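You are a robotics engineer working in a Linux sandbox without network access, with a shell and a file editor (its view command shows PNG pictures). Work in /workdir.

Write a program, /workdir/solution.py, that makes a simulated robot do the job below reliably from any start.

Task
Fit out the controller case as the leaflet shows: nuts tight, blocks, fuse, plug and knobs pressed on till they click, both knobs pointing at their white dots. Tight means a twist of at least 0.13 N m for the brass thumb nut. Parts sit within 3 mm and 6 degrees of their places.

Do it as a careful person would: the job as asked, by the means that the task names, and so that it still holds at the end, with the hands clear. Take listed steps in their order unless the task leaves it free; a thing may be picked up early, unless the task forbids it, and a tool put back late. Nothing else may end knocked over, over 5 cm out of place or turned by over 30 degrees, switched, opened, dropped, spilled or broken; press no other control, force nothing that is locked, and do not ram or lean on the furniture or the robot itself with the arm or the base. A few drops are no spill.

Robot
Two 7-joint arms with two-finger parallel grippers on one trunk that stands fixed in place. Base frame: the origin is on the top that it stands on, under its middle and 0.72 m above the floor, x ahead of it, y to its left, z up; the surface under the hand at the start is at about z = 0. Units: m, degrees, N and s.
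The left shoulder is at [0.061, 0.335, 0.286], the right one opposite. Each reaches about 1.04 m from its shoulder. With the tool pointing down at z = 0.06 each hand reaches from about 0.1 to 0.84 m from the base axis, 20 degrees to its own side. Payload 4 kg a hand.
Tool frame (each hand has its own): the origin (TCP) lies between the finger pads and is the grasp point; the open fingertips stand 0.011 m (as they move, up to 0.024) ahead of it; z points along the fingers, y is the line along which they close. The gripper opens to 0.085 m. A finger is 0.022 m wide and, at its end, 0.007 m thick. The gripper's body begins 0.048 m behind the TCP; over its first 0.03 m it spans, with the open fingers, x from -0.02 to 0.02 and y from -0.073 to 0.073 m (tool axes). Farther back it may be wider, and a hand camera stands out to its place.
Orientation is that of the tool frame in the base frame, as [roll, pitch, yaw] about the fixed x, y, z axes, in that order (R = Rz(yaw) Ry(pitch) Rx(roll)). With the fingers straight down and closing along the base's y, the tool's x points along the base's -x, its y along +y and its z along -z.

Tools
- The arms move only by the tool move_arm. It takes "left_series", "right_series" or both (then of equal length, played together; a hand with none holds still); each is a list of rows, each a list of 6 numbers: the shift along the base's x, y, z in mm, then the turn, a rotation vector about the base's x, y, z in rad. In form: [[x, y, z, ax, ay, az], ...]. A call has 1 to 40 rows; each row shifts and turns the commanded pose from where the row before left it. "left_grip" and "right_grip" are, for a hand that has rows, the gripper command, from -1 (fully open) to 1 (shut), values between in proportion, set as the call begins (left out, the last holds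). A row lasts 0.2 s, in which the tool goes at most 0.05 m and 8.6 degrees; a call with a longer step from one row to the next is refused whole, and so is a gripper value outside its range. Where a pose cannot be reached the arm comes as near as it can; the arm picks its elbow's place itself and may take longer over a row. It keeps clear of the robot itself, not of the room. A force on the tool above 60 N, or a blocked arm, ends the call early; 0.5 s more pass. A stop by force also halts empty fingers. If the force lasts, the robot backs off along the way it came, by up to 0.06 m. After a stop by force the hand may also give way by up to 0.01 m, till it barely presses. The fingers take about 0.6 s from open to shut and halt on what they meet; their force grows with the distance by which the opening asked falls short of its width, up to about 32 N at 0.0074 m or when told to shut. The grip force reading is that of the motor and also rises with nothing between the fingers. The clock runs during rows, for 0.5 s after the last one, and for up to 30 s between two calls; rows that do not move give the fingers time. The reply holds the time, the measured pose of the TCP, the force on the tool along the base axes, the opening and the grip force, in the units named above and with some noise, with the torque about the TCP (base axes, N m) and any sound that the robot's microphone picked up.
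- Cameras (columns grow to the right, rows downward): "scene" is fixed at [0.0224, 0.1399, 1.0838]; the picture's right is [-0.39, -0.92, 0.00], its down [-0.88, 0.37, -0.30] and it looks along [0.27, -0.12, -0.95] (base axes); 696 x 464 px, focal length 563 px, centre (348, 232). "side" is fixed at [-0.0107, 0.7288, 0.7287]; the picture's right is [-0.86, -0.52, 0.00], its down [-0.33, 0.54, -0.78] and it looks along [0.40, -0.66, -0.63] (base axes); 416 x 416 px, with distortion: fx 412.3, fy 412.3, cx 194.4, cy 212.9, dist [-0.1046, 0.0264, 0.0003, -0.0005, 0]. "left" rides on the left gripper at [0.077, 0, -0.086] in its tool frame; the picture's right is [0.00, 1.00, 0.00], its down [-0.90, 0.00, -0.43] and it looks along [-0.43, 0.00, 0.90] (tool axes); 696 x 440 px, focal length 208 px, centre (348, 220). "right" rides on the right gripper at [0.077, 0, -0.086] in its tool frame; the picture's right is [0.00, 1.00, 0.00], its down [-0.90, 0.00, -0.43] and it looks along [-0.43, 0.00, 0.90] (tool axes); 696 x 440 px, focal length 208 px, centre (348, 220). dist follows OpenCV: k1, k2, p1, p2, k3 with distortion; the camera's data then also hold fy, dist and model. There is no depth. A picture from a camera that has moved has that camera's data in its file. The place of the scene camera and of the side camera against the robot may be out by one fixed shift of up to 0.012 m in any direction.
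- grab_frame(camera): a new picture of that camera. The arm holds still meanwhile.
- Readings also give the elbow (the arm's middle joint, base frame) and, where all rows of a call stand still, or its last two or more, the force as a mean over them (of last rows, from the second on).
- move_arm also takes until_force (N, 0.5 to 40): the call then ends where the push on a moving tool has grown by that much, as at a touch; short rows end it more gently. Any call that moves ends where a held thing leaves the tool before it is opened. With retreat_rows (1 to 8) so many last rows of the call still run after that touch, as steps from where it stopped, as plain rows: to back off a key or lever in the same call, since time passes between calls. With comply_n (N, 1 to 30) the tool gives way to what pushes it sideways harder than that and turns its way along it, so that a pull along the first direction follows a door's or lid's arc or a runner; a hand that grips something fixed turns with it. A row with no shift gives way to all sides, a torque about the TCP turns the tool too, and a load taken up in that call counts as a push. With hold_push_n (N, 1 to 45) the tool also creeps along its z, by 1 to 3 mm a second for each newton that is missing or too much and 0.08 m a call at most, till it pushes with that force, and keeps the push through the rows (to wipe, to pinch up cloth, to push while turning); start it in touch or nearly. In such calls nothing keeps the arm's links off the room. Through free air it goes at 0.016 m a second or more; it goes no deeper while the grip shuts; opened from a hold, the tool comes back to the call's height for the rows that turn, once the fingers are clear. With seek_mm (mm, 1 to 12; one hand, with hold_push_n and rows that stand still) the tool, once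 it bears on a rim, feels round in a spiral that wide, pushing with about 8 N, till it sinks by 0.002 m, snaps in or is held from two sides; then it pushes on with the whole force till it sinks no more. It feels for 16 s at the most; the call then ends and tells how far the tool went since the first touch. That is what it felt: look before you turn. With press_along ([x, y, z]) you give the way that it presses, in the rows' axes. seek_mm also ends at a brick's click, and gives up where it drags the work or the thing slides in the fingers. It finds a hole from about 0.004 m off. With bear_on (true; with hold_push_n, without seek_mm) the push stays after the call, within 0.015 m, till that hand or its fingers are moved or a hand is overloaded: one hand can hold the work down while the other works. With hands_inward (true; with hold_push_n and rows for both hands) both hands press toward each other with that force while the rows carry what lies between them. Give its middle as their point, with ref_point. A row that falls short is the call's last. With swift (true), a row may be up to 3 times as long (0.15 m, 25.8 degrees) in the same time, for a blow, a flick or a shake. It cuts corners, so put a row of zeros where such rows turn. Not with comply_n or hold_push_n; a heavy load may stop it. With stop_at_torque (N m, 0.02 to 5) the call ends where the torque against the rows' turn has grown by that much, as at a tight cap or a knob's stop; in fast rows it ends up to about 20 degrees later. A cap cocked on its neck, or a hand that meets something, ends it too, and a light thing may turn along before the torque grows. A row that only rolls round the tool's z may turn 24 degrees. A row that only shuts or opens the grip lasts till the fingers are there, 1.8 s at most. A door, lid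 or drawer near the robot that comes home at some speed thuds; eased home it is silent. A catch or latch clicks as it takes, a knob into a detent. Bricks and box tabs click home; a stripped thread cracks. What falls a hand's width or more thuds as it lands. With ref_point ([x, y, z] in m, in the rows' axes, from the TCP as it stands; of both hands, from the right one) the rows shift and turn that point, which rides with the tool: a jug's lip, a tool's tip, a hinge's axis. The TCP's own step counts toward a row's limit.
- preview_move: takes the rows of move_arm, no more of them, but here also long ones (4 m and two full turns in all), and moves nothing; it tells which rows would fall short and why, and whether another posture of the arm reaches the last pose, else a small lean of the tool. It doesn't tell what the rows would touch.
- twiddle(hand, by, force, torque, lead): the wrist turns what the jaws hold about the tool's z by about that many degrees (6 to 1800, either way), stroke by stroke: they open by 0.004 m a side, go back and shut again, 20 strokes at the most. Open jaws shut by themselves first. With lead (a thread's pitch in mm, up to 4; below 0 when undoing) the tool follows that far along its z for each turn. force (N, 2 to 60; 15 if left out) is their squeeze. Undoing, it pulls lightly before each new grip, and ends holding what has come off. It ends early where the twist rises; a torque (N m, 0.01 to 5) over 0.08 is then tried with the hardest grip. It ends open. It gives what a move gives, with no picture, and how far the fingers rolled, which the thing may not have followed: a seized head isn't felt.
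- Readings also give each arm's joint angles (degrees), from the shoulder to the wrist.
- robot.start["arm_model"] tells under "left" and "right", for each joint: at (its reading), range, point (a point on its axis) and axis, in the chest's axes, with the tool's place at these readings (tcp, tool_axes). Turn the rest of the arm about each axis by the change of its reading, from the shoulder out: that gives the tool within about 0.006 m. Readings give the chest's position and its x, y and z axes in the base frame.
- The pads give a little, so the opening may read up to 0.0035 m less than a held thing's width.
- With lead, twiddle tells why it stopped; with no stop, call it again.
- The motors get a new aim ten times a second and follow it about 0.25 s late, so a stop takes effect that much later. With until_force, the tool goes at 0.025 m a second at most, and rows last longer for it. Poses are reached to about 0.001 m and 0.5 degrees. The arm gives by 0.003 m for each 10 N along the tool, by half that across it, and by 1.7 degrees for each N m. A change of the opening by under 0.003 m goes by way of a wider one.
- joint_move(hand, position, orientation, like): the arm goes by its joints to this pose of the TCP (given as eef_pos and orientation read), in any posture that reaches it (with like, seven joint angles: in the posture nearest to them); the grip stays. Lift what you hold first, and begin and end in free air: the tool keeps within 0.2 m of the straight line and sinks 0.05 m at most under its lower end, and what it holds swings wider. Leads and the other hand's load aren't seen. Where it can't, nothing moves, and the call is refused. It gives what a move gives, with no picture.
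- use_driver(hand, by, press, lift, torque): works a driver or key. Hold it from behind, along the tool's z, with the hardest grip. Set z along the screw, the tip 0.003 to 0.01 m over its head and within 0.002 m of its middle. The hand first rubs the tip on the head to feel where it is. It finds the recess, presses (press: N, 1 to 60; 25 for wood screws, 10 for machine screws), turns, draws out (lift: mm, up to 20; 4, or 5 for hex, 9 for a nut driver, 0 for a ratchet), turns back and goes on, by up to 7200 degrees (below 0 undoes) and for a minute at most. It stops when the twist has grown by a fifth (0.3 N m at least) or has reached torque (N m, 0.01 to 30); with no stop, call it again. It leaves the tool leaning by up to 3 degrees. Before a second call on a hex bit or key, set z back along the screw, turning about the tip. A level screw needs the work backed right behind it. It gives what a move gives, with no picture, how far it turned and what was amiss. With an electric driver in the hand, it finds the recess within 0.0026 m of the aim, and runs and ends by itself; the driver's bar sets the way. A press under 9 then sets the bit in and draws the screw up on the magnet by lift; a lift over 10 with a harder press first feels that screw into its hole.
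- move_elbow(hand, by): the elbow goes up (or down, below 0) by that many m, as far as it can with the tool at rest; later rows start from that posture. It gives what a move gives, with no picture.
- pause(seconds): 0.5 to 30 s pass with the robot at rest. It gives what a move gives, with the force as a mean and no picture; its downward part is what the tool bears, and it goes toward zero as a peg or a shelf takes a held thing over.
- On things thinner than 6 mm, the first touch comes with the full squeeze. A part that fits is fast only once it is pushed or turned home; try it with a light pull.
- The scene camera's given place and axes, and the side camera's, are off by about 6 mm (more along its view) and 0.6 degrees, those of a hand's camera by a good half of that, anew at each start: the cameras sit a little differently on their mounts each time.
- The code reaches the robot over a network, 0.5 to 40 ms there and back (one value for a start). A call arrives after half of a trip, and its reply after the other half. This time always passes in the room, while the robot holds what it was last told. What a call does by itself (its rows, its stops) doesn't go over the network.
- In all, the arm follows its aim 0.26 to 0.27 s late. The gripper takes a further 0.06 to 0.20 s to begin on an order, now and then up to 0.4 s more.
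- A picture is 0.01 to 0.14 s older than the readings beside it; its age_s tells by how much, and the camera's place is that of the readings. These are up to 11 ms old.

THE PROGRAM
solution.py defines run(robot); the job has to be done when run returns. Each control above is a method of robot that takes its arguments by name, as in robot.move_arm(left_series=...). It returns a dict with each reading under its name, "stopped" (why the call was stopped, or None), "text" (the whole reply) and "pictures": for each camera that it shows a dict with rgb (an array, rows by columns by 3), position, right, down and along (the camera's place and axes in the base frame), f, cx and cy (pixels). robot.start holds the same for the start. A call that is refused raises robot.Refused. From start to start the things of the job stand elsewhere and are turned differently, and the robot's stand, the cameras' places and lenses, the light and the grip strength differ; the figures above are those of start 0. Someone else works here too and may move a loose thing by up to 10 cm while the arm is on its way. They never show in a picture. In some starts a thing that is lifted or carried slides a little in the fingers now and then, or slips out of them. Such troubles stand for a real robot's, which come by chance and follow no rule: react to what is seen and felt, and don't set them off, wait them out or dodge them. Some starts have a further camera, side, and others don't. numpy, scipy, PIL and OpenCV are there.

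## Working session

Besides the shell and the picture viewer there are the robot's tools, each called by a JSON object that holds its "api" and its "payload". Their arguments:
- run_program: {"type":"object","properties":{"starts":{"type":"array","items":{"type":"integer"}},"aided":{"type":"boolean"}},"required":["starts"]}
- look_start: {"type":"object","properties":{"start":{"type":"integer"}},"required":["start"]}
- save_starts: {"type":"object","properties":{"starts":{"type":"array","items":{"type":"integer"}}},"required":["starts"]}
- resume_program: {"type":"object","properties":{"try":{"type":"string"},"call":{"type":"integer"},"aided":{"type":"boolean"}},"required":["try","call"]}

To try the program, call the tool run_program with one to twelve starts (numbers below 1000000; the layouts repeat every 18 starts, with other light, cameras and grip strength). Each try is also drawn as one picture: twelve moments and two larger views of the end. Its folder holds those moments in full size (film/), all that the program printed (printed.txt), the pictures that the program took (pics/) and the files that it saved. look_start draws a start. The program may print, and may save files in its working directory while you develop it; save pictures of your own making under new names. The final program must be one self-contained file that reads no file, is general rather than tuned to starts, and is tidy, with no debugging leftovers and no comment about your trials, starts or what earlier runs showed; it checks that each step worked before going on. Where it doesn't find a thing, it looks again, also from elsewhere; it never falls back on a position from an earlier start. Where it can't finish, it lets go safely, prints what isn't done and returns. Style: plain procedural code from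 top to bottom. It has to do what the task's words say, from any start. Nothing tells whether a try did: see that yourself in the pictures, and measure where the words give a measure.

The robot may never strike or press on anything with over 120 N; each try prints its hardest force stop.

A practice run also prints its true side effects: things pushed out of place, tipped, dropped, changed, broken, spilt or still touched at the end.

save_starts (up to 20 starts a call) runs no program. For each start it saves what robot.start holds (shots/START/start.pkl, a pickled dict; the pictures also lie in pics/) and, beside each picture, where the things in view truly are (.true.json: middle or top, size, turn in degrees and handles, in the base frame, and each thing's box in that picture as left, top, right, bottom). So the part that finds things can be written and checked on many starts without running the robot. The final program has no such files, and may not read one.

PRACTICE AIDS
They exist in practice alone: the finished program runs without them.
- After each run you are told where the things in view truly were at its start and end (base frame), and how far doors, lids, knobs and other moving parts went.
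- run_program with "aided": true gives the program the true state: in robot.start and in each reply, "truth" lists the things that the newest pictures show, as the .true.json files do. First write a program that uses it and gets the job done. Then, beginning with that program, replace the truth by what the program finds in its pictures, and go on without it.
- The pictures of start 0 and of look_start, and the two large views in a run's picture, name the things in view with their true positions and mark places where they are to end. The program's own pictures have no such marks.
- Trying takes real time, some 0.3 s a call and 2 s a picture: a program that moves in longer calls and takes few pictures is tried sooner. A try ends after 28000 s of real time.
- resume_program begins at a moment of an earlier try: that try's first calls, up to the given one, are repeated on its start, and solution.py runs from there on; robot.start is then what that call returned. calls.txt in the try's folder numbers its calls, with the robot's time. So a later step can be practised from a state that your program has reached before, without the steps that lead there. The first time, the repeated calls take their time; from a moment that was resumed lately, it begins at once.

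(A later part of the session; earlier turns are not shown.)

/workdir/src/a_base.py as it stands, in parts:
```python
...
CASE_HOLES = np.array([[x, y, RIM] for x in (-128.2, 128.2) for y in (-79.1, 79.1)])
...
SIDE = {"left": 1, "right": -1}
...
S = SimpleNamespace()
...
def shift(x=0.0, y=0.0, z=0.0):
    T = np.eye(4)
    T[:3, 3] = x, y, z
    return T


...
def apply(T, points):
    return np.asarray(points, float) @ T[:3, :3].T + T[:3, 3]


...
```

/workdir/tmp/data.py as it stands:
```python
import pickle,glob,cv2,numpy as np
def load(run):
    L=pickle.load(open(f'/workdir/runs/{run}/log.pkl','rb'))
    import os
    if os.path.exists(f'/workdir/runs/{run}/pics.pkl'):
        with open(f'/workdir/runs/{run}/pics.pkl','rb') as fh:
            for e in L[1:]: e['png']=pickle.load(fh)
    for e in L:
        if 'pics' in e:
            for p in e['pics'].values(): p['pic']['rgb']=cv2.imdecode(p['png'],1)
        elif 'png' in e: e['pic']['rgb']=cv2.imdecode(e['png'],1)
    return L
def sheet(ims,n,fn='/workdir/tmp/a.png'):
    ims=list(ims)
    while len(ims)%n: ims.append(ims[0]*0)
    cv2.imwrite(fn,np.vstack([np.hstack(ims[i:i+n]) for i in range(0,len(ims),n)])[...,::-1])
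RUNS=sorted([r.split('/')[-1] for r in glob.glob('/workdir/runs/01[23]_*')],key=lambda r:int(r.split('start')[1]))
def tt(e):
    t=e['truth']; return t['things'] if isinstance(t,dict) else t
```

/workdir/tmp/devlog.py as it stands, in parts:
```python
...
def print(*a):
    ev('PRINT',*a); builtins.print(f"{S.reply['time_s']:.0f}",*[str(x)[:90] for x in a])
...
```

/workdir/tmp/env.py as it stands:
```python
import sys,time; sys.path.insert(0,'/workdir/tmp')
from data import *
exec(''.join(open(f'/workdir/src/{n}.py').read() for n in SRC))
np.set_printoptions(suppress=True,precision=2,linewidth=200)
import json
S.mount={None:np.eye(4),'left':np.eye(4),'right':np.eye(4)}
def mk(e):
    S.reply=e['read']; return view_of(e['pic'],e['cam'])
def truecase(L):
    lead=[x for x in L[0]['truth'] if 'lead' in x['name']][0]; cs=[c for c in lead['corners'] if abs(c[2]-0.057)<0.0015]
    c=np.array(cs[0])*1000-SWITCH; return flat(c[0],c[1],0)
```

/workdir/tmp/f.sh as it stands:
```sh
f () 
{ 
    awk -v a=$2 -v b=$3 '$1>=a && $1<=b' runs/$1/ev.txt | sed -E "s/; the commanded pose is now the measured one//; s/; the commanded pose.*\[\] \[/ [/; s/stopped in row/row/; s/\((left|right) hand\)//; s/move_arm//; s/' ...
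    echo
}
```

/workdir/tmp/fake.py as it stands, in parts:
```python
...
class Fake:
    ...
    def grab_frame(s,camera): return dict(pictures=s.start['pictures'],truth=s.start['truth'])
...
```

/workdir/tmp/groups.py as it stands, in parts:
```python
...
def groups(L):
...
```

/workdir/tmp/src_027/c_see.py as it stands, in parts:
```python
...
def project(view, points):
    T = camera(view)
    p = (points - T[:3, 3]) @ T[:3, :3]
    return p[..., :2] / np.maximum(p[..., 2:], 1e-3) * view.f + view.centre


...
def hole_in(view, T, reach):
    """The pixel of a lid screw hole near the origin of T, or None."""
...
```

```bash
cd /workdir; cat tmp/devlog.py tmp/groups.py tmp/show.py tmp/sub.py; ls runs | tail -20; ls runs/029_start15
```

```text
# ---- dev logging
import pickle,time,sys,traceback,builtins
KIND={'circuit board':'board','brass thumb nut':'nut','four-way terminal block':'block4','three-way terminal block':'block3','pointer knob':'knob','cube fuse':'fuse','switch plug':'plug'}
LOG=[];EV=[]
def ev(*a):
    EV.append(f"{S.reply['time_s']:.0f} "+' '.join(str(np.round(x,2).tolist()) if isinstance(x,(float,np.ndarray,np.floating)) else str(x) for x in a))
def print(*a):
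    ev('PRINT',*a); builtins.print(f"{S.reply['time_s']:.0f}",*[str(x)[:90] for x in a])
_act=act
def act(name,**k):
    st=_act(name,**k); h=k.get('hand') or ('left' if 'left_series' in k else 'right')
    heard=[l for l in S.reply['text'].splitlines() if l.startswith('heard')]
    if st or heard or name=='twiddle' or 'hold_push_n' in k:
        ev('   ',name,{a:b for a,b in k.items() if 'series' not in a and a not in('position','orientation','like','hand','ref_point')},'->',str(st)[:60],heard,where(h)[:3,3].round(1),'F',np.array(S.reply[h+'_ft_force']),'gap',round(opening(h),1))
    return st
def tlist(t): return [] if t is None else t['things'] if isinstance(t,dict) else t
def take_picture(hand):
    act('pause',seconds=0.5); r=S.robot.grab_frame(camera=hand); p=r['pictures'][hand]
    f=sys._getframe(1); names=[]
    while f: names.append(f.f_code.co_name); f=f.f_back
    tag=next((n for n in names if n in('case_views','survey','inspect','confirm','check_hold','check_seat','set_pointer','find_case')),'?')
    LOG.append(dict(tag={'case_views':'cal'}.get(tag,tag),t=S.reply['time_s'],cam=hand,pic={k:v for k,v in p.items() if k!='rgb'},truth=r.get('truth'),
        read={k:v for k,v in S.reply.items() if k not in('pictures','text','truth','arm_model')},held=None if S.held is None else (S.held.kind,S.held.grasp.copy(),S.held.gap),
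        things=[(t.kind,t.T.copy(),t.quality) for t in S.things],fitted=[(t.kind,t.T.copy()) for t in S.fitted],lead=S.lead.copy()))
    with open('pics.pkl','ab') as fh: pickle.dump(cv2.imencode('.png',p['rgb'])[1],fh)
    return view_of(p,hand)
def vs(t):
    c=[x for e in LOG[-3:] for x in tlist(e.get('truth')) if KIND.get(x['name'])==t.kind][::-1]
    s=f"{t.kind}{t.T[:3,3].round().astype(int).tolist()} y{heading(t.T[:2,0]):.0f} t{np.degrees(np.arccos(np.clip(t.T[2,2],-1,1))):.0f} q{t.quality:.2f}"
    if not c: return s
    p=apply(t.T,(-12*(t.kind=='board'),0,0)); x=min(c,key=lambda x:norm(np.array(x['centre'])*1000-p))
    d=p-np.array(x['centre'])*1000; dy=wrap(heading(t.T[:2,0])-x['yaw']-90)
    if t.kind in('block4','block3','fuse'): dy=wrap(2*dy)/2
    return s+f" (err {d.round(1).tolist()} {0 if t.kind=='nut' else dy:.0f} tilt {x['tilt']:.0f})"
_inspect=inspect
def inspect(p,kind):
    n=len(LOG); old=list(S.things); t=_inspect(p,kind)
    for e in LOG[n:]: e['group']=n; e['target']=p.copy(); e['tag']='side '+kind
    ev('inspect',kind,p.round(),f'#{n}+{len(LOG)-n}','->',t and vs(t),'| others:',[vs(o) for o in S.things if o is not t and not any(o is x for x in old) and ('err' not in vs(o) or o.quality<1)]); return t
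_polish=polish
def polish(*a,**k):
    S.last=_polish(*a,**k); return S.last
def wrapped(name):
    f=globals()[name]
    def g(*a):
        t=[x for x in a if hasattr(x,'kind')][0]; T0=t.T if S.held is None else where(S.working)@t.grasp
        if name=='check_seat': T0=a[1]
        try: return f(*a)
        finally:
            F=where(S.working) if name=='check_hold' else np.eye(4); x=''
            if name=='check_hold': x=f"pitch {Rotation.from_matrix((inv(F)@S.last.T@inv(T0)@F)[:3,:3]).as_rotvec(degrees=True)[1]:.1f} believed "+vs(SimpleNamespace(kind=t.kind,T=F@t.grasp,quality=0)).split('(')[-1]
            if name=='confirm' and t.kind=='knob': x='final '+vs(t).split('(')[-1]
            ev(name,f'#{len(LOG)-1}',S.working,f'lean {lean_of(where(S.working)):.0f}',vs(S.last),'moved',(F[:3,:3].T@(S.last.T-T0)[:3,3]).round(1),x)
    globals()[name]=g
for _n in('confirm','check_hold','check_seat'): wrapped(_n)
_pointing=pointing
def pointing(T,view):
    r=_pointing(T,view); ev('pointing',vs(SimpleNamespace(kind='knob',T=r[0],quality=r[1]))); return r
_survey=survey
def survey(spots,views):
    if 'case' not in LOG[0]: LOG[0].update(case=S.case,mount=dict(S.mount),hands=S.hands,rest=S.rest,wood=S.wood); ev('case',S.case[:2,3],heading(S.case[:2,0]),S.hands)
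    _survey(spots,views); LOG[0]['leaflet']=S.leaflet; ev('survey',len(views),'leaflet',None if S.leaflet is None else S.leaflet[:2,3].round())
_staging=staging_plan
def staging_plan(thing,seats):
    r=_staging(thing,seats); ev('staging',thing.kind,r[1] and (round(r[0]),r[1].hand,round(lean_of(r[1].take)),r[2][:3,3].round().tolist(),round(float(r[2][2,2]),1),round(heading(r[2][:2,1])-90))); return r
_fp=fitting_plan
def fitting_plan(thing,seats):
    r=_fp(thing,seats)
    if sys._getframe(1).f_code.co_name=='advance' and r[0]>1000: ev('plan',r[0])
    return r
_swing=swing
def swing(h,q):
    r=_swing(h,q)
    if not r: ev('REFUSED',joints(h).round(),q.round())
    return r
_tw=twist_withstood
def twist_withstood(hand):
    r=_tw(hand); ev('twist',r,S.reply[hand+'_grip_force'],joints(hand).round()); return r
_fitting=fit
def fit(kind,seat):
    ev('== fit',kind); open('ev.txt','w').write('\n'.join(EV)); _fitting(kind,seat)
_run=run
def run(robot):
    t0=time.time(); LOG.append(dict(tag='start',truth=robot.start.get('truth'),pics={n:dict(pic={k:v for k,v in p.items() if k!='rgb'},png=cv2.imencode('.png',p['rgb'])[1]) for n,p in robot.start['pictures'].items()},read={k:v for k,v in robot.start.items() if k not in('pictures','text','truth','arm_model')}))
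    try: _run(robot)
    except Exception: EV.append(traceback.format_exc()); builtins.print(traceback.format_exc()[-400:])
    finally:
        pickle.dump(LOG,open('log.pkl','wb')); open('ev.txt','w').write('\n'.join(EV)); builtins.print('wall',round(time.time()-t0),'MB',__import__('resource').getrusage(0).ru_maxrss//1024)
# builds tmp/groups.pkl: light-weight list of 3-view groups, pre and hold pictures with truth
SRC=['a_base','b_arm','c_look','c_see','d_shape']+(['d_think'] if __import__('os').path.exists('/workdir/src/d_think.py') else [])+['d_where','e_job']
exec(open('/workdir/tmp/env.py').read())
KIND={'circuit board':'board','brass thumb nut':'nut','four-way terminal block':'block4','three-way terminal block':'block3','pointer knob':'knob','cube fuse':'fuse','switch plug':'plug'}
R20=['020_start%d'%s for s in (2,3,5,6,7,8,16,17)]
def truths(e):
    return [SimpleNamespace(kind=KIND[x['name']],p=np.array(x['centre'])*1000,yaw=x['yaw']+90,tilt=x['tilt'],raw=x) for x in tt(e) if x['name'] in KIND]
def groups(L):
    G={}
    for i,e in enumerate(L):
        if 'group' in e: G.setdefault(e['group'],[]).append(e)
    out=[]
    for g,es in G.items():
        kind=es[0]['tag'].split()[1]
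        c=[t for e in es for t in truths(e) if t.kind==kind]
        if not c: continue
        t=min(c,key=lambda t:norm(t.p-es[0]['target']))
        out.append((g,kind,t,es))
    return out
def crop(v,p,r=24,k=3):
    c=project(v,p); M=np.array([[k,0,k*(r-c[0])],[0,k,k*(r-c[1])]])
    return cv2.warpAffine(v.rgb,M,(2*r*k,2*r*k),flags=cv2.INTER_CUBIC).clip(0,255).astype(np.uint8)

def opened(run):
    L=load(run); S.mount=L[0]['mount']; S.case=L[0]['case']; S.wood={}; S.things=[]; S.fitted=[]; S.leaflet=None; S.working=None
    for h in SIDE:
        vs=[mk(e) for e in L[1:] if e['tag']=='cal' and e['cam']==h]
        if vs: learn_wood(vs)
    return L
def draw(v,kind,T,p=None,r=24,k=3,col=(255,0,255)):
    p=T[:3,3] if p is None else p
    im=crop(v,p,r,k).copy(); c=project(v,p); sh=SHAPE[kind]
    t=apply(inv(T),camera(v)[:3,3]); t/=norm(t); l,rr=sh[:,6:9]@t,sh[:,9:12]@t
    w=(np.abs((l>0)*1.-(rr>0))+sh[:,12]*np.clip(3*np.minimum(l,rr),0,1))*(t[2]<=sh[:,14])
    for q in (project(v,apply(T,sh[w>.3,:3]))-c+r)*k: cv2.circle(im,(int(round(q[0])),int(round(q[1]))),0,col,-1)
    return im
def scene(L,i):
    """state at log entry i"""
    lf=[x for e in L for x in (tt(e) if 'truth' in e and e['truth'] is not None else []) if 'leaflet' in x['name']][0]
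    S.leaflet=flat(lf['centre'][0]*1000,lf['centre'][1]*1000,lf['yaw']+90)@shift(-96.5)
    S.fitted=[SimpleNamespace(kind='board',T=S.case@shift(*BOARD_SEAT)@shift(*SINK))] if any(e['tag']=='board' for e in L[:i]) else []
def tilt_of(T): return np.degrees(np.arccos(np.clip(T[2,2],-1,1)))
def draw(v,kind,T,p=None,r=24,k=3,col=(255,0,255)):
    p=T[:3,3] if p is None else p
    im=crop(v,p,r,k).copy(); c=project(v,p); sh=SHAPE[kind]
    t=apply(inv(T),camera(v)[:3,3]); t/=norm(t); l,rr=sh[:,6:9]@t,sh[:,9:12]@t
    w=(np.abs((l>0)*1.-(rr>0))+sh[:,12]*np.clip(3*np.minimum(l,rr),0,1))*(t[2]<=sh[:,14])
    for s in sh[w>.3]:
        a,b=((project(v,apply(T,[s[:3]-s[3:6]/4,s[:3]+s[3:6]/4]))-c+r)*k).round().astype(int).clip(-999,9999)
        cv2.line(im,tuple(map(int,a)),tuple(map(int,b)),col,1)
    return im
_opened=opened
def opened(run):
    import os
    fn=f'/workdir/tmp/cal_{run}.pkl'; L=load(run)
    if not os.path.exists(fn):
        S.hands=L[0]['hands']; S.mount={None:np.eye(4),'left':np.eye(4),'right':np.eye(4)}
        c=calibrate([mk(e) for e in L[1:] if e['tag']=='cal'],L[0]['case']); print('cal',run,c[:2,3],heading(c[:2,0]).round(2)); pickle.dump((c,S.mount),open(fn,'wb'))
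    S.case,S.mount=pickle.load(open(fn,'rb')); S.wood={}; S.things=[]; S.fitted=[]; S.leaflet=None; S.working=None
    for h in SIDE:
        vs=[mk(e) for e in L[1:] if e['tag']=='cal' and e['cam']==h]
        if vs: learn_wood(vs)
    return L
def state(L,i):
    """planner state as logged at entry i"""
    e=L[i]; S.reply=e['read']; S.hands=L[0]['hands']; S.rest=L[0]['rest']; S.leaflet=L[0]['leaflet']; S.working=e['cam']; S.lead=e["lead"]; S.held=None; S.troubles=0; S.hints={}
    S.things=[SimpleNamespace(kind=k,T=T,quality=q) for k,T,q in e['things']]; S.fitted=[SimpleNamespace(kind=k,T=T) for k,T in e['fitted']]
    S.clutter=np.array([t.p[:2] for t in truths(L[0])]+[[0,0]])
def plot(sets,c,half=90,k=3):
    """top view and two side views of coloured point sets"""
    ims=[]
    for a,b in ((0,1),(0,2),(1,2)):
        im=np.full((2*half*k,2*half*k,3),255,np.uint8)
        for pts,col in sets:
            for p in pts: cv2.circle(im,(int((p[a]-c[a]+half)*k),int((half-p[b]+c[b])*k)),max(1,int(p[3]*k)) if len(p)>3 else 1,col,1)
        ims.append(im)
    return ims
exec(open('/workdir/tmp/groups.py').read())
L=opened(sys.argv[1]); ims=[]; r,k=int(sys.argv[2]),int(sys.argv[3]); p=np.array(eval(sys.argv[4]),float)
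for i in map(int,sys.argv[5:]):
    e=L[i]; v=mk(e); im=crop(v,p,r,k).copy(); cv2.putText(im,f"#{i} t{e['t']:.0f}",(4,14),0,.5,(255,255,0)); ims.append(im)
sheet(ims,min(len(ims),1300//(2*r*k)))
def sub(p,old,new):
    p='/workdir/'+p; s=open(p).read(); assert s.count(old)==1,(p,old,s.count(old)); open(p,'w').write(s.replace(old,new))
def between(p,a,b,new):
    p='/workdir/'+p; s=open(p).read(); i=s.index(a); j=len(s) if b is None else s.index(b,i); open(p,'w').write(s[:i]+new+s[j:])
022_start14
023_start14
024_start14
025_start14
026_start14
027_start0
027_start1
027_start10
027_start14
027_start5
027_start7
028_start14
029_start0
029_start1
029_start10
029_start13
029_start14
029_start15
029_start7
029_start8
calls.txt
ev.txt
film
film.png
log.pkl
pics
pics.pkl
printed.txt
solution.py
```

```bash
cd /workdir; source tmp/f.sh; cat tmp/env.py; f 029_start15 0 130 | head -30; f 029_start1 90 330 | head -50
```

```text
import sys,time; sys.path.insert(0,'/workdir/tmp')
from data import *
exec(''.join(open(f'/workdir/src/{n}.py').read() for n in SRC))
np.set_printoptions(suppress=True,precision=2,linewidth=200)
import json
S.mount={None:np.eye(4),'left':np.eye(4),'right':np.eye(4)}
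def mk(e):
    S.reply=e['read']; return view_of(e['pic'],e['cam'])
def truecase(L):
    lead=[x for x in L[0]['truth'] if 'lead' in x['name']][0]; cs=[c for c in lead['corners'] if abs(c[2]-0.057)<0.0015]
    c=np.array(cs[0])*1000-SWITCH; return flat(c[0],c[1],0)
64 case [342.0, -239.89] 0.07 [left, right]
82 survey 9 leaflet [526.0, -228.0]
82 == fit board
99 inspect board [113.0, -556.0, 18.0] #18+3 -> board[108, -585, 18] y-103 t0 q1.58 (err [2.7, 0.3, 0.2] 0 tilt 0) | others: []
108 confirm #21 right lean 15 board[106, -583, 18] y-103 t0 q1.86 (err [0.8, 2.6, 0.2] 0 tilt 0) moved [-1.9, 2.3, 0.0] 
124 check_hold #22 right lean 15 board[364, -239, 82] y-0 t1 q1.08 (err [-0.1, 1.3, 2.0] -0 tilt 0) moved [0.3, 0.0, -3.0] pitch 0.5 believed err [-0.0, 0.2, 1.4] -0 tilt
126 {until_force: 7} -> row 4 : the force on the tool changed [] [366.3, -235.9, 82.6] F [2.5, -1.3, -2.6] gap 34.0

92 {until_force: 7} -> row 9 : the force on the tool changed [] [709.5, -402.1, 68.5] F [-0.2, 0.0, -2.5] gap 33.8
106 check_seat #19 right lean 20 board[712, -405, 49] y45 t0 q1.50 (err [-0.2, 0.6, 0.3] -0 tilt 0) moved [0.4, 0.1, 0.1] 
106 == fit nut
115 inspect nut [576.0, -133.0, 9.0] #20+3 -> nut[576, -134, 8] y-2 t0 q1.65 (err [-0.1, -0.2, -0.5] 0 tilt 0) | others: []
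124 confirm #23 right lean 0 nut[576, -134, 8] y-3 t0 q1.60 (err [0.1, -0.2, -0.5] 0 tilt 0) moved [0.2, -0.0, 0.0] 
136 check_hold #24 right lean 0 nut[675, -442, 70] y-30 t7 q1.09 (err [0.4, 0.3, 0.8] 0 tilt 0) moved [-0.3, 0.0, -1.4] pitch -6.8 believed err [0.3, 0.6, 1.6] 0 tilt 0)
139 {until_force: 3} -> row 6 : the force on the tool changed [] [675.5, -442.1, 66.8] F [0.4, -0.2, 1.6] gap 18.0
150 PRINT nut: the nut slipped out of the fingers
166 inspect nut [662.0, -426.0, 10.0] #25+3 -> nut[675, -442, 49] y-6 t174 q1.28 (err [0.4, -0.3, 3.6] 0 tilt 0) | others: []
166 plan inf
166 staging nut (769, right, 45, [823.0, -548.0, 9.0], 0.0, -135)
188 confirm #28 right lean 45 nut[675, -442, 49] y-8 t174 q0.92 (err [-0.0, 0.1, 3.6] 0 tilt 0) moved [-0.4, 0.4, 0.0] 
195 PRINT nut: the nut slipped out of the fingers
207 inspect nut [675.0, -443.0, 10.0] #29+3 -> nut[675, -442, 45] y-7 t3 q1.42 (err [0.5, -0.5, 0.1] 0 tilt 0) | others: []
217 confirm #32 right lean 0 nut[675, -442, 45] y-5 t3 q1.40 (err [0.4, -0.2, 0.1] 0 tilt 0) moved [-0.1, 0.3, 0.0] 
223 {until_force: 12} -> row 4 : the force on the tool changed [] [675.2, -442.1, 66.2] F [0.4, 0.1, 0.0] gap 17.9
226 PRINT nut: the nut doesnt come free
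234 inspect nut [675.0, -442.0, 45.0] #33+3 -> nut[675, -442, 45] y-4 t4 q1.44 (err [0.4, -0.2, 0.4] 0 tilt 0) | others: []
244 confirm #36 right lean 0 nut[675, -442, 45] y-7 t4 q1.03 (err [0.5, -0.4, 0.4] 0 tilt 0) moved [0.1, -0.2, 0.0] 
250 {until_force: 12} -> row 4 : the force on the tool changed [] [675.1, -442.1, 66.0] F [0.6, -0.4, 0.0] gap 18.0
253 PRINT nut: the nut doesnt come free
260 inspect nut [675.0, -442.0, 45.0] #37+3 -> nut[675, -442, 46] y7 t1 q1.39 (err [0.4, -0.1, 0.8] 0 tilt 0) | others: []
268 confirm #40 right lean 0 nut[675, -442, 46] y8 t1 q1.22 (err [0.5, 0.0, 0.8] 0 tilt 0) moved [0.1, 0.1, 0.0] 
274 {until_force: 12} -> row 4 : the force on the tool changed [] [675.6, -441.8, 66.4] F [-0.5, -0.3, -0.2] gap 17.4
277 PRINT nut: the nut doesnt come free
285 inspect nut [675.0, -442.0, 46.0] #41+3 -> nut[675, -442, 46] y-1 t2 q1.37 (err [0.2, 0.2, 0.7] 0 tilt 0) | others: []
293 confirm #44 right lean 0 nut[675, -442, 46] y3 t2 q1.42 (err [0.4, 0.4, 0.7] 0 tilt 0) moved [0.1, 0.3, 0.0] 
299 {until_force: 12} -> row 4 : the force on the tool changed [] [676.4, -441.4, 67.6] F [0.4, -0.2, -0.3] gap 18.0
303 PRINT nut: the nut doesnt come free
311 inspect nut [676.0, -442.0, 46.0] #45+3 -> nut[676, -442, 45] y-2 t2 q1.35 (err [0.6, 0.0, 0.4] 0 tilt 0) | others: []
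318 confirm #48 right lean 0 nut[675, -442, 45] y-5 t2 q1.02 (err [0.4, -0.1, 0.4] 0 tilt 0) moved [-0.2, -0.2, 0.0] 
324 {until_force: 12} -> row 4 : the force on the tool changed [] [675.2, -442.0, 66.7] F [-0.3, 0.3, 0.9] gap 17.9
327 PRINT nut: the nut doesnt come free
```

```bash
cd /workdir; source tmp/f.sh; f 029_start10 90 330 | head -50
```

```text
96 inspect board [327.0, -283.0, 18.0] #18+3 -> board[327, -285, 18] y145 t0 q1.82 (err [-0.2, 0.3, 0.2] 0 tilt 0) | others: []
103 confirm #21 right lean 15 board[327, -285, 18] y145 t0 q1.85 (err [0.2, 0.5, 0.2] 0 tilt 0) moved [0.5, 0.2, 0.0] 
125 check_hold #22 right lean 15 board[367, 10, 79] y-0 t0 q1.62 (err [-0.2, 0.4, -0.2] -0 tilt 0) moved [1.1, -0.0, 0.1] pitch -0.2 believed err [0.2, -0.1, -2.3] -0 til
129 {until_force: 7} -> row 9 : the force on the tool changed [] [366.6, 5.7, 69.2] F [-0.1, 0.5, -1.4] gap 33.7
141 check_seat #25 right lean 0 board[367, 10, 49] y-0 t0 q1.67 (err [-0.2, -0.2, -0.0] -0 tilt 0) moved [-0.2, -0.2, -0.2] 
141 == fit nut
156 inspect nut [120.0, 280.0, 9.0] #26+3 -> nut[118, 279, 8] y2 t0 q1.55 (err [0.1, -0.2, -0.5] 0 tilt 0) | others: []
156 plan inf
156 staging nut (144, right, 45, [245.0, 190.0, 7.0], 1.0, 47)
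172 confirm #29 right lean 45 nut[118, 279, 8] y7 t0 q1.13 (err [0.2, -0.4, -0.5] 0 tilt 0) moved [0.1, -0.2, 0.0] 
178 PRINT nut: the fingers didnt close on the nut alone
202 inspect nut [118.0, 279.0, 8.0] #30+3 -> None | others: []
214 inspect nut [243.0, 307.0, 8.0] #33+3 -> nut[243, 308, 8] y-2 t0 q1.56 (err [-0.0, -0.5, -0.5] 0 tilt 0) | others: []
227 confirm #36 right lean 0 nut[244, 308, 8] y-2 t0 q1.70 (err [0.5, -0.2, -0.5] 0 tilt 0) moved [0.6, 0.3, 0.0] 
240 check_hold #37 right lean 0 nut[317, 10, 66] y-30 t6 q1.03 (err [1.7, -0.1, -1.9] 0 tilt 1) moved [-1.6, 0.0, 1.9] pitch -5.5 believed err [0.2, -0.4, 0.2] 0 tilt 1)
243 {until_force: 3} -> row 6 : the force on the tool changed [] [314.8, 10.2, 66.0] F [-0.5, 0.8, -0.5] gap 17.7
252 {hold_push_n: 4} -> None [] [314.9, 9.9, 65.1] F [-1.9, 2.0, 5.3] gap 17.7
254 {until_force: 4} -> row 4 : the force on the tool changed [] [314.9, 9.9, 65.1] F [0.5, 1.4, 0.5] gap 17.7
```

```bash
cd /workdir; export OMP_NUM_THREADS=1 OPENBLAS_NUM_THREADS=1; cat tmp/data.py; cat > tmp/t_cal15.py <<'E'
exec(open('/workdir/tmp/groups.py').read())
L=load(sys.argv[1]); print(L[0]['case'][:2,3],L[0]['hands']); 
for h in SIDE: print(h, L[0]['mount'][h][:3,3], Rotation.from_matrix(L[0]['mount'][h][:3,:3]).as_rotvec(degrees=True))
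S.mount=L[0]['mount']; S.case=L[0]['case']
vs=[(i,mk(e)) for i,e in enumerate(L) if e['tag']=='cal']
ims=[]
for i,v in vs:
    out=[]
    for hole in CASE_HOLES:
        p=hole_in(v,S.case@shift(*hole),2)
        out.append(None if p is None else (p-project(v,apply(S.case,hole))).round(2).tolist())
    print(i,v.hand,v.given[:3,3].round(),out)
    ims.append(cv2.resize(v.rgb.clip(0,255).astype(np.uint8),None,fx=.6,fy=.6))
sheet(ims,3)
E
python tmp/t_cal15.py 029_start15
```

```text
import pickle,glob,cv2,numpy as np
def load(run):
    L=pickle.load(open(f'/workdir/runs/{run}/log.pkl','rb'))
    import os
    if os.path.exists(f'/workdir/runs/{run}/pics.pkl'):
        with open(f'/workdir/runs/{run}/pics.pkl','rb') as fh:
            for e in L[1:]: e['png']=pickle.load(fh)
    for e in L:
        if 'pics' in e:
            for p in e['pics'].values(): p['pic']['rgb']=cv2.imdecode(p['png'],1)
        elif 'png' in e: e['pic']['rgb']=cv2.imdecode(e['png'],1)
    return L
def sheet(ims,n,fn='/workdir/tmp/a.png'):
    ims=list(ims)
    while len(ims)%n: ims.append(ims[0]*0)
    cv2.imwrite(fn,np.vstack([np.hstack(ims[i:i+n]) for i in range(0,len(ims),n)])[...,::-1])
RUNS=sorted([r.split('/')[-1] for r in glob.glob('/workdir/runs/01[23]_*')],key=lambda r:int(r.split('start')[1]))
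def tt(e):
    t=e['truth']; return t['things'] if isinstance(t,dict) else t
[ 342.   -239.89] ['left', 'right']
left [ 0.17 -1.21  3.64] [-0.33  0.48 -0.01]
right [-0.94  0.68 -0.79] [ 0.01 -0.03  0.18]
1 left [ 267. -274.  400.] [None, None, None, None]
2 left [ 327. -254.  290.] [None, None, None, None]
3 left [ 326. -279.  226.] [None, None, None, None]
4 left [ 327. -189.  226.] [None, [0.09, 0.11], None, [-0.04, 0.03]]
5 left [ 327. -214.  289.] [[-0.06, -0.3], [-0.04, -0.06], [0.11, -0.05], [0.24, -0.15]]
6 left [ 267. -194.  400.] [[-0.38, 0.03], [-0.31, 0.14], [-0.0, 0.02], [-0.04, 0.14]]
7 right [ 267. -274.  400.] [None, None, None, None]
8 right [ 327. -254.  290.] [None, None, None, None]
9 right [ 327. -279.  226.] [None, None, None, None]
10 right [ 327. -189.  226.] [[-0.4, -0.05], None, [0.07, -0.51], None]
11 right [ 327. -214.  290.] [[0.03, -0.01], [0.08, 0.24], [0.06, -0.04], [0.06, 0.39]]
12 right [ 268. -194.  400.] [[-0.2, -0.07], [-0.26, -0.12], [0.06, -0.04], [0.08, 0.03]]
```

View /workdir/tmp/a.png

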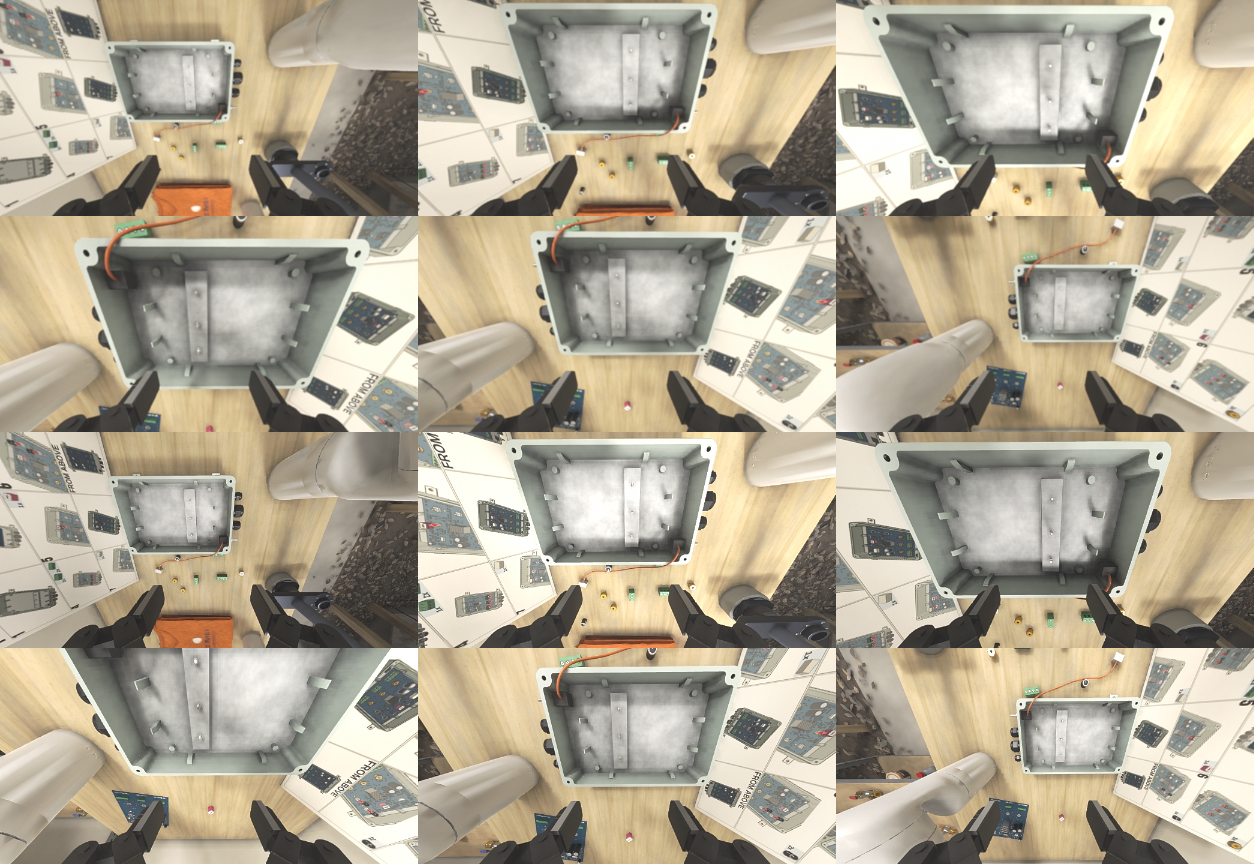

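```bash
cd /workdir; source tmp/f.sh; awk '$0 ~ /./' runs/029_start1/calls.txt | sed -n '1,3p'; grep -nE " 1(3[4-9]|4[0-9]|5[0-2])\.[0-9]" runs/029_start1/calls.txt | cut -c1-220 | head; echo; grep -nE " 1(7[0-9])\.[0-9]" runs/029_start10/calls.txt | cut -c1-220 | head -12; f 029_start7 0 2200 | grep -E "plug|PRINT" | head -70
```

```text
1 4.8 s joint_move
2 11.2 s joint_move
3 12.3 s pause
91:91 134.2 s joint_move
92:92 135.2 s joint_move
93:93 136.2 s pause
94:94 136.2 s grab_frame
95:95 137.3 s joint_move
96:96 138.9 s move_arm
97:97 148.7 s move_arm
98:98 150.3 s move_arm
99:99 151.8 s move_arm

105:105 170.1 s joint_move
106:106 171.4 s joint_move
107:107 172.4 s pause
108:108 172.4 s grab_frame
109:109 173.5 s joint_move
110:110 176.0 s move_arm
111:111 177.2 s move_arm
112:112 178.3 s move_arm
368 inspect plug [446.0, -257.0, 9.0] #36+3 -> None | others: []
381 inspect plug [458.0, 184.0, 9.0] #39+3 -> plug[457, 183, 7] y-81 t90 q1.20 (err [0.6, 0.4, -0.5] -180 tilt 90) | others: []
381 staging plug (344, right, 0, [36.0, 131.0, 6.0], -0.0, -261)
394 confirm #42 right lean 0 plug[457, 183, 7] y-80 t90 q1.53 (err [0.7, 0.2, -0.5] -179 tilt 90) moved [0.1, -0.1, 0.0] 
999 PRINT block4: the block4 isnt where it was
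1256 == fit plug
1271 inspect plug [44.0, 132.0, 10.0] #126+3 -> plug[54, 108, 10] y37 t90 q1.28 (err [-0.1, 0.2, -0.5] -21 tilt 90) | others: []
1271 staging plug (406, right, 0, [51.0, 172.0, 10.0], -0.0, -233)
1292 confirm #129 right lean 0 plug[54, 108, 10] y37 t90 q1.47 (err [0.3, 0.1, -0.5] -21 tilt 90) moved [0.4, -0.1, 0.0] 
1298 PRINT plug: the fingers didnt close on the plug alone
1308 inspect plug [54.0, 108.0, 10.0] #130+3 -> plug[51, 111, 10] y46 t90 q1.07 (err [-0.4, 0.6, -0.5] 0 tilt 90) | others: []
1308 staging plug (376, right, 0, [36.0, 131.0, 10.0], -0.0, -112)
1319 confirm #133 right lean 0 plug[51, 110, 10] y48 t90 q1.39 (err [0.3, 0.0, -0.5] 2 tilt 90) moved [0.7, -0.6, 0.0] 
1325 PRINT plug: the fingers didnt close on the plug alone
1336 inspect plug [51.0, 110.0, 10.0] #134+3 -> plug[51, 113, 10] y44 t90 q1.12 (err [0.1, -0.3, -0.5] -7 tilt 90) | others: []
1336 staging plug (410, right, 0, [36.0, 131.0, 10.0], 0.0, -1)
1348 confirm #137 right lean 0 plug[52, 112, 10] y44 t90 q1.45 (err [0.6, -0.6, -0.5] -7 tilt 90) moved [0.5, -0.3, 0.0] 
1354 PRINT plug: the fingers didnt close on the plug alone
1365 inspect plug [52.0, 112.0, 10.0] #138+3 -> plug[50, 114, 10] y46 t90 q1.13 (err [-0.3, 0.6, -0.5] -4 tilt 90) | others: []
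1365 staging plug (357, right, 0, [36.0, 131.0, 10.0], 0.0, -150)
1376 confirm #141 right lean 0 plug[50, 113, 10] y49 t90 q1.43 (err [0.5, 0.3, -0.5] -1 tilt 90) moved [0.8, -0.3, 0.0] 
1382 PRINT plug: the fingers didnt close on the plug alone
1392 inspect plug [50.0, 113.0, 10.0] #142+3 -> plug[50, 116, 10] y47 t90 q1.01 (err [-0.8, 0.0, -0.5] -1 tilt 90) | others: []
1392 staging plug (364, right, 0, [36.0, 131.0, 10.0], 0.0, -43)
1404 confirm #145 right lean 0 plug[51, 115, 10] y49 t90 q1.42 (err [-0.1, -0.5, -0.5] 1 tilt 90) moved [0.6, -0.6, 0.0] 
1410 PRINT plug: the fingers didnt close on the plug alone
1421 inspect plug [51.0, 115.0, 10.0] #146+3 -> plug[51, 117, 10] y46 t90 q1.11 (err [-0.4, 0.4, -0.5] -2 tilt 90) | others: []
1421 staging plug (364, right, 0, [36.0, 131.0, 10.0], -0.0, -44)
1433 confirm #149 right lean 0 plug[51, 117, 10] y47 t90 q1.44 (err [-0.1, 0.3, -0.5] -1 tilt 90) moved [0.4, -0.2, 0.0] 
1440 PRINT plug: the fingers didnt close on the plug alone
1450 inspect plug [51.0, 117.0, 10.0] #150+3 -> plug[51, 119, 10] y45 t90 q1.12 (err [0.0, 0.2, -0.5] -4 tilt 90) | others: []
1450 staging plug (470, right, 0, [36.0, 131.0, 10.0], 0.0, -45)
1461 confirm #153 right lean 0 plug[51, 119, 10] y42 t90 q1.35 (err [-0.1, -0.1, -0.5] -7 tilt 90) moved [-0.1, -0.3, 0.0] 
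1467 PRINT plug: the fingers didnt close on the plug alone
1478 inspect plug [51.0, 119.0, 10.0] #154+3 -> plug[52, 122, 10] y44 t90 q1.13 (err [-0.1, -0.3, -0.5] -2 tilt 90) | others: []
1478 staging plug (401, right, 0, [51.0, 172.0, 10.0], -0.0, -46)
1497 confirm #157 right lean 0 plug[52, 122, 10] y45 t90 q1.23 (err [0.0, 0.3, -0.5] -1 tilt 90) moved [0.1, 0.6, 0.0] 
1502 PRINT plug: the fingers didnt close on the plug alone
1516 inspect plug [52.0, 122.0, 10.0] #158+3 -> plug[52, 124, 10] y44 t90 q1.15 (err [0.0, 0.6, -0.5] -0 tilt 90) | others: []
1516 staging plug (424, right, 0, [36.0, 131.0, 10.0], -0.0, -181)
1532 confirm #161 right lean 0 plug[52, 124, 10] y47 t90 q1.20 (err [0.4, 1.2, -0.5] 3 tilt 90) moved [0.3, 0.6, 0.0] 
1538 PRINT plug: the fingers didnt close on the plug alone
1549 inspect plug [52.0, 124.0, 10.0] #162+3 -> plug[54, 123, 10] y35 t90 q1.16 (err [-0.0, 0.2, -0.5] -32 tilt 90) | others: []
1549 staging plug (433, right, 15, [36.0, 131.0, 12.0], 0.0, -55)
1565 confirm #165 right lean 15 plug[54, 123, 10] y33 t90 q1.38 (err [-0.3, 0.4, -0.5] -34 tilt 90) moved [-0.3, 0.2, 0.0] 
1571 PRINT plug: the fingers didnt close on the plug alone
1582 inspect plug [54.0, 123.0, 10.0] #166+3 -> plug[55, 125, 10] y32 t90 q1.14 (err [-0.3, 0.1, -0.5] -40 tilt 90) | others: []
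1582 staging plug (477, right, 15, [36.0, 131.0, 12.0], 0.0, -238)
1593 confirm #169 right lean 15 plug[55, 124, 10] y34 t90 q1.45 (err [-0.0, -0.6, -0.5] -38 tilt 90) moved [0.3, -0.7, 0.0] 
1598 PRINT plug: the fingers didnt close on the plug alone
1609 inspect plug [55.0, 124.0, 10.0] #170+3 -> plug[55, 126, 10] y33 t90 q1.12 (err [-0.1, 0.4, -0.5] -38 tilt 90) | others: []
1609 staging plug (511, right, 0, [36.0, 131.0, 10.0], -0.0, -192)
1623 confirm #173 right lean 0 plug[56, 126, 10] y34 t90 q1.62 (err [0.6, 0.0, -0.5] -37 tilt 90) moved [0.7, -0.4, 0.0] 
1659 inspect plug [43.0, 132.0, 17.0] #174+3 -> plug[58, 126, 12] y-4 t91 q0.64 (err [0.2, 0.2, 0.0] 92 tilt 90) | others: []
1659 staging plug (442, right, 15, [36.0, 131.0, 12.0], -0.0, 40)
1670 confirm #177 right lean 15 plug[58, 126, 12] y-8 t91 q1.77 (err [0.2, -0.0, 0.0] 88 tilt 90) moved [0.0, -0.2, 0.0] 
1688 PRINT plug: the right arm was stopped: stopped : the arm was blocked
1706 inspect plug [95.0, 126.0, 31.0] #178+3 -> plug[97, 112, 15] y-129 t44 q1.02 (err [-1.1, 0.9, 1.2] 119 tilt 106) | others: []
1718 confirm #181 right lean 30 plug[98, 111, 15] y-120 t44 q0.85 (err [-0.4, -0.5, 1.2] 128 tilt 106) moved [0.7, -1.3, 0.0] 
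1737 check_hold #182 right lean 12 plug[470, 58, 69] y0 t4 q0.45 (err [-2.4, -0.4, 6.5] -121 tilt 91) moved [2.4, -0.0, -0.8] pitch 3.6 believed err [-0.8, -0.2, 5.3] -12
1737 PRINT plug: the plug has shifted in the fingers
1759 inspect plug [493.0, 191.0, 16.0] #183+3 -> plug[472, 181, 10] y-40 t90 q1.03 (err [0.3, 0.6, -0.5] -177 tilt 94) | others: []
1759 staging plug (421, left, 45, [494.0, 192.0, 9.0], 1.0, -85)
1775 confirm #186 left lean 45 plug[472, 181, 10] y-43 t90 q1.39 (err [-0.3, 0.9, -0.5] -180 tilt 94) moved [-0.6, 0.2, 0.0] 
1787 PRINT plug: the plug slipped out of the fingers
1796 inspect plug [426.0, 357.0, 10.0] #187+3 -> None | others: []
1812 inspect plug [590.0, -206.0, 9.0] #190+3 -> None | others: []
1826 inspect plug [-46.0, -134.0, 9.0] #193+2 -> None | others: []
1865 inspect plug [140.0, 118.0, 9.0] #202+3 -> plug[144, 111, 12] y120 t90 q1.23 (err [-0.4, 0.5, -0.4] -89 tilt 90) | others: []
1865 staging plug (567, right, 15, [36.0, 131.0, 12.0], 0.0, -150)
```

```bash
cd /workdir; export OMP_NUM_THREADS=1 OPENBLAS_NUM_THREADS=1; python tmp/show.py 029_start7 40 4 "(52,115,10)" 126 127 128 129 130 131 132 133 137 173 174 177
```

```text
cal 029_start7 [395.02   9.97] 0.03
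```

View /workdir/tmp/a.png

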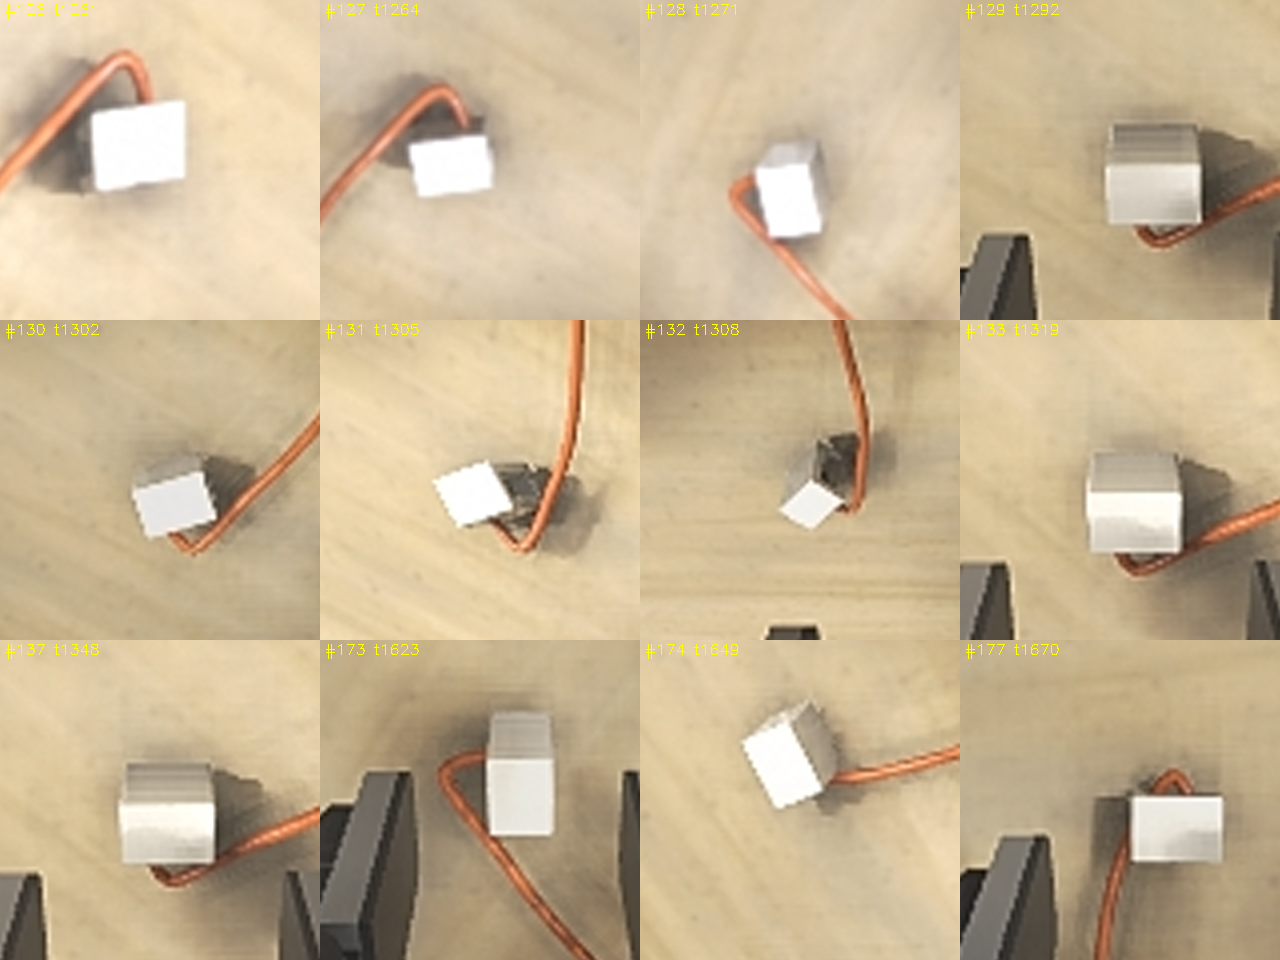

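```bash
cd /workdir; cat > solution.py <<'E'
import numpy as np
def run(robot):
    r=robot.start
    print(r['text'][:900])
    for c in ('right',): robot.grab_frame(camera=c)
E
grep -nE " 129[0-9]\.[0-9]" runs/029_start7/calls.txt
```

```text
790:790 1291.0 s joint_move
791:791 1292.1 s pause
792:792 1292.1 s grab_frame
793:793 1293.2 s joint_move
794:794 1295.7 s move_arm
795:795 1296.7 s move_arm
796:796 1297.6 s move_arm
797:797 1299.4 s move_arm
```

{"api": "resume_program", "payload": {"try": "029_start1", "call": 97}}

```text
start 1: the program ran to its end; ended at 149 s after 1 calls; force stops 1, the hardest at 60 N; side effects: kit nut2 is still touched; picture: runs/030_start1/film.png
truly, at the start (base frame, m): circuit board middle [0.689, -0.728, 0.018], turned -62.0 degrees; brass thumb nut middle [0.518, -0.362, 0.008], turned 97.0 degrees; brass thumb nut middle [0.565, -0.203, 0.008], turned 137.0 degrees; brass thumb nut middle [0.576, -0.134, 0.008], turned -148.0 degrees; four-way terminal block middle [0.477, -0.402, 0.011], turned -63.0 degrees; three-way terminal block middle [0.464, -0.313, 0.011], turned -94.0 degrees; four-way terminal block middle [0.658, -0.276, 0.011], turned -60.0 degrees; pointer knob middle [0.711, -0.222, 0.01], turned -172.0 degrees; pointer knob middle [0.58, -0.06, 0.01], turned -47.0 degrees; cube fuse middle [0.941, -0.615, 0.011], turned -125.0 degrees; switch plug middle [0.663, -0.211, 0.009], turned -17.0 degrees; folded orange t-shirt middle [0.319, -0.038, 0.029], turned -44.0 degrees; folded orange t-shirt middle [0.321, -0.031, 0.009], turned -46.0 degrees; orange switch lead middle [0.607, -0.344, 0.045]
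truly, at the end (base frame, m): circuit board middle [0.704, -0.413, 0.049], turned -45.0 degrees; brass thumb nut middle [0.518, -0.362, 0.008], turned 97.0 degrees; brass thumb nut middle [0.565, -0.203, 0.008], turned 137.0 degrees; brass thumb nut middle [0.675, -0.442, 0.045], turned -150.0 degrees; four-way terminal block middle [0.477, -0.402, 0.011], turned -63.0 degrees; three-way terminal block middle [0.464, -0.313, 0.011], turned -94.0 degrees; four-way terminal block middle [0.658, -0.276, 0.011], turned -60.0 degrees; pointer knob middle [0.711, -0.222, 0.01], turned -172.0 degrees; pointer knob middle [0.58, -0.06, 0.01], turned -47.0 degrees; cube fuse middle [0.941, -0.615, 0.011], turned -125.0 degrees; switch plug middle [0.663, -0.211, 0.009], turned -17.0 degrees; orange switch lead middle [0.607, -0.344, 0.045]; controller leaflet middle [0.897, -0.22, 0.133], turned -45.0 degrees; folded orange t-shirt middle [0.319, -0.038, 0.029], turned -44.0 degrees; folded orange t-shirt middle [0.321, -0.031, 0.009], turned -46.0 degrees
truly, parts that move: second ball valve lever turns from 90 (shut) to 0 (open) degrees: -0 at the start, -0 to -0 on the way, -0 at the end
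time_s: 148.7
left_eef_pos: [0.3764, 0.3307, 0.2535]
left_orientation: [180.0, 0.0, -141.2]
left_ft_force: [-0.3, -1.0, 0.1]
left_torque: [0.0, 0.03, 0.03]
left_finger_gap: 0.0851
left_grip_force: 0.1
left_joint angles: [3.0, 4.8, 3.6, 112.1, -0.3, 63.1, 141.9]
left_elbow: [0.0949, 0.3314, 0.7041]
right_eef_pos: [0.6625, -0.4273, 0.0578]
right_orientation: [-180.0, -2.9, 141.5]
right_ft_force: [-2.0, 5.7, 0.9]
right_torque: [0.0, -0.02, 0.01]
right_finger_gap: 0.0001
right_grip_force: 17.9
right_joint angles: [16.0, 70.3, 69.2, 64.7, -62.8, 83.7, -175.8]
right_elbow: [0.4453, -0.2289, 0.4199]
right hand out of reach, approached as far as the arm can: row 40 (row 40: joint 7 at its end (1 is at the shoulder); short by 0.0 m and 5.0 degrees)
right joints allow a turn about the tool's z of: [0.0, -360.0]
chest position: [0.0002, -0.0, 0.2858]
chest axes: [[1.0, 0.0, 0.0], [0.0, 1.0, 0.0], [
```

{"api": "resume_program", "payload": {"try": "029_start10", "call": 111}}

```text
start 10: the program ran to its end; ended at 177 s after 1 calls; force stops 0; side effects: none; picture: runs/031_start10/film.png
truly, at the start (base frame, m): circuit board middle [0.337, -0.292, 0.018], turned 55.0 degrees; brass thumb nut middle [0.118, 0.279, 0.008], turned 115.0 degrees; brass thumb nut middle [0.338, 0.197, 0.008], turned 112.0 degrees; brass thumb nut middle [0.243, 0.308, 0.008], turned -161.0 degrees; four-way terminal block middle [0.146, 0.131, 0.011], turned -135.0 degrees; three-way terminal block middle [0.287, 0.137, 0.011], turned -81.0 degrees; four-way terminal block middle [0.376, 0.21, 0.011], turned -96.0 degrees; pointer knob middle [0.452, 0.271, 0.01], turned -121.0 degrees; pointer knob middle [0.366, 0.329, 0.01], turned 42.0 degrees; cube fuse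 middle [0.028, -0.203, 0.011], turned -138.0 degrees; switch plug middle [0.43, 0.152, 0.009], turned -115.0 degrees; controller leaflet middle [0.592, -0.025, 0.133], turned -92.0 degrees; orange switch lead middle [0.304, 0.137, 0.034]; folded orange t-shirt middle [0.349, 0.548, 0.029], turned -89.0 degrees
truly, at the end (base frame, m): circuit board middle [0.355, 0.01, 0.049], turned -90.0 degrees; brass thumb nut middle [0.046, 0.342, 0.008], turned 109.0 degrees; brass thumb nut middle [0.338, 0.197, 0.008], turned 112.0 degrees; brass thumb nut middle [0.243, 0.308, 0.008], turned -161.0 degrees; four-way terminal block middle [0.146, 0.131, 0.011], turned -135.0 degrees; three-way terminal block middle [0.287, 0.137, 0.011], turned -81.0 degrees; four-way terminal block middle [0.376, 0.21, 0.011], turned -96.0 degrees; pointer knob middle [0.452, 0.271, 0.01], turned -121.0 degrees; pointer knob middle [0.366, 0.329, 0.01], turned 42.0 degrees; cube fuse middle [0.028, -0.203, 0.011], turned -138.0 degrees; switch plug middle [0.43, 0.152, 0.009], turned -115.0 degrees; orange switch lead middle [0.304, 0.137, 0.034]; folded orange t-shirt middle [0.349, 0.548, 0.029], turned -89.0 degrees; folded orange t-shirt middle [0.356, 0.551, 0.009], turned -91.0 degrees
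time_s: 177.2
left_eef_pos: [0.2182, 0.6045, 0.253]
left_orientation: [-180.0, -0.2, -152.7]
left_ft_force: [0.0, -0.3, -1.3]
left_mean force: [0.13, 0.07, 0.14]
left_torque: [0.04, 0.02, 0.04]
left_finger_gap: 0.0851
left_grip_force: 0.0
left_joint angles: [-52.0, 4.9, 8.8, 112.1, -0.7, 63.2, -146.1]
left_elbow: [0.0802, 0.3656, 0.7034]
right_eef_pos: [0.1258, 0.2707, 0.0287]
right_orientation: [180.0, 45.1, -44.8]
right_ft_force: [0.5, 0.4, 0.5]
right_mean force: [0.14, 0.25, 0.08]
right_torque: [-0.02, -0.02, -0.03]
right_finger_gap: 0.0
right_grip_force: 22.0
right_joint angles: [61.9, 55.8, -2.5, 95.7, -76.6, 41.7, -41.8]
right_elbow: [0.2274, -0.025, 0.5245]
right joints allow a turn about the tool's z of: [130.0, -330.0]
chest position: [0.0001, -0.0001, 0.2857]
chest axes: [[1.0, 0.0, 0.0], [0.0, 1.0, 0.0], [0.0, 0.0, 1.0]]
```

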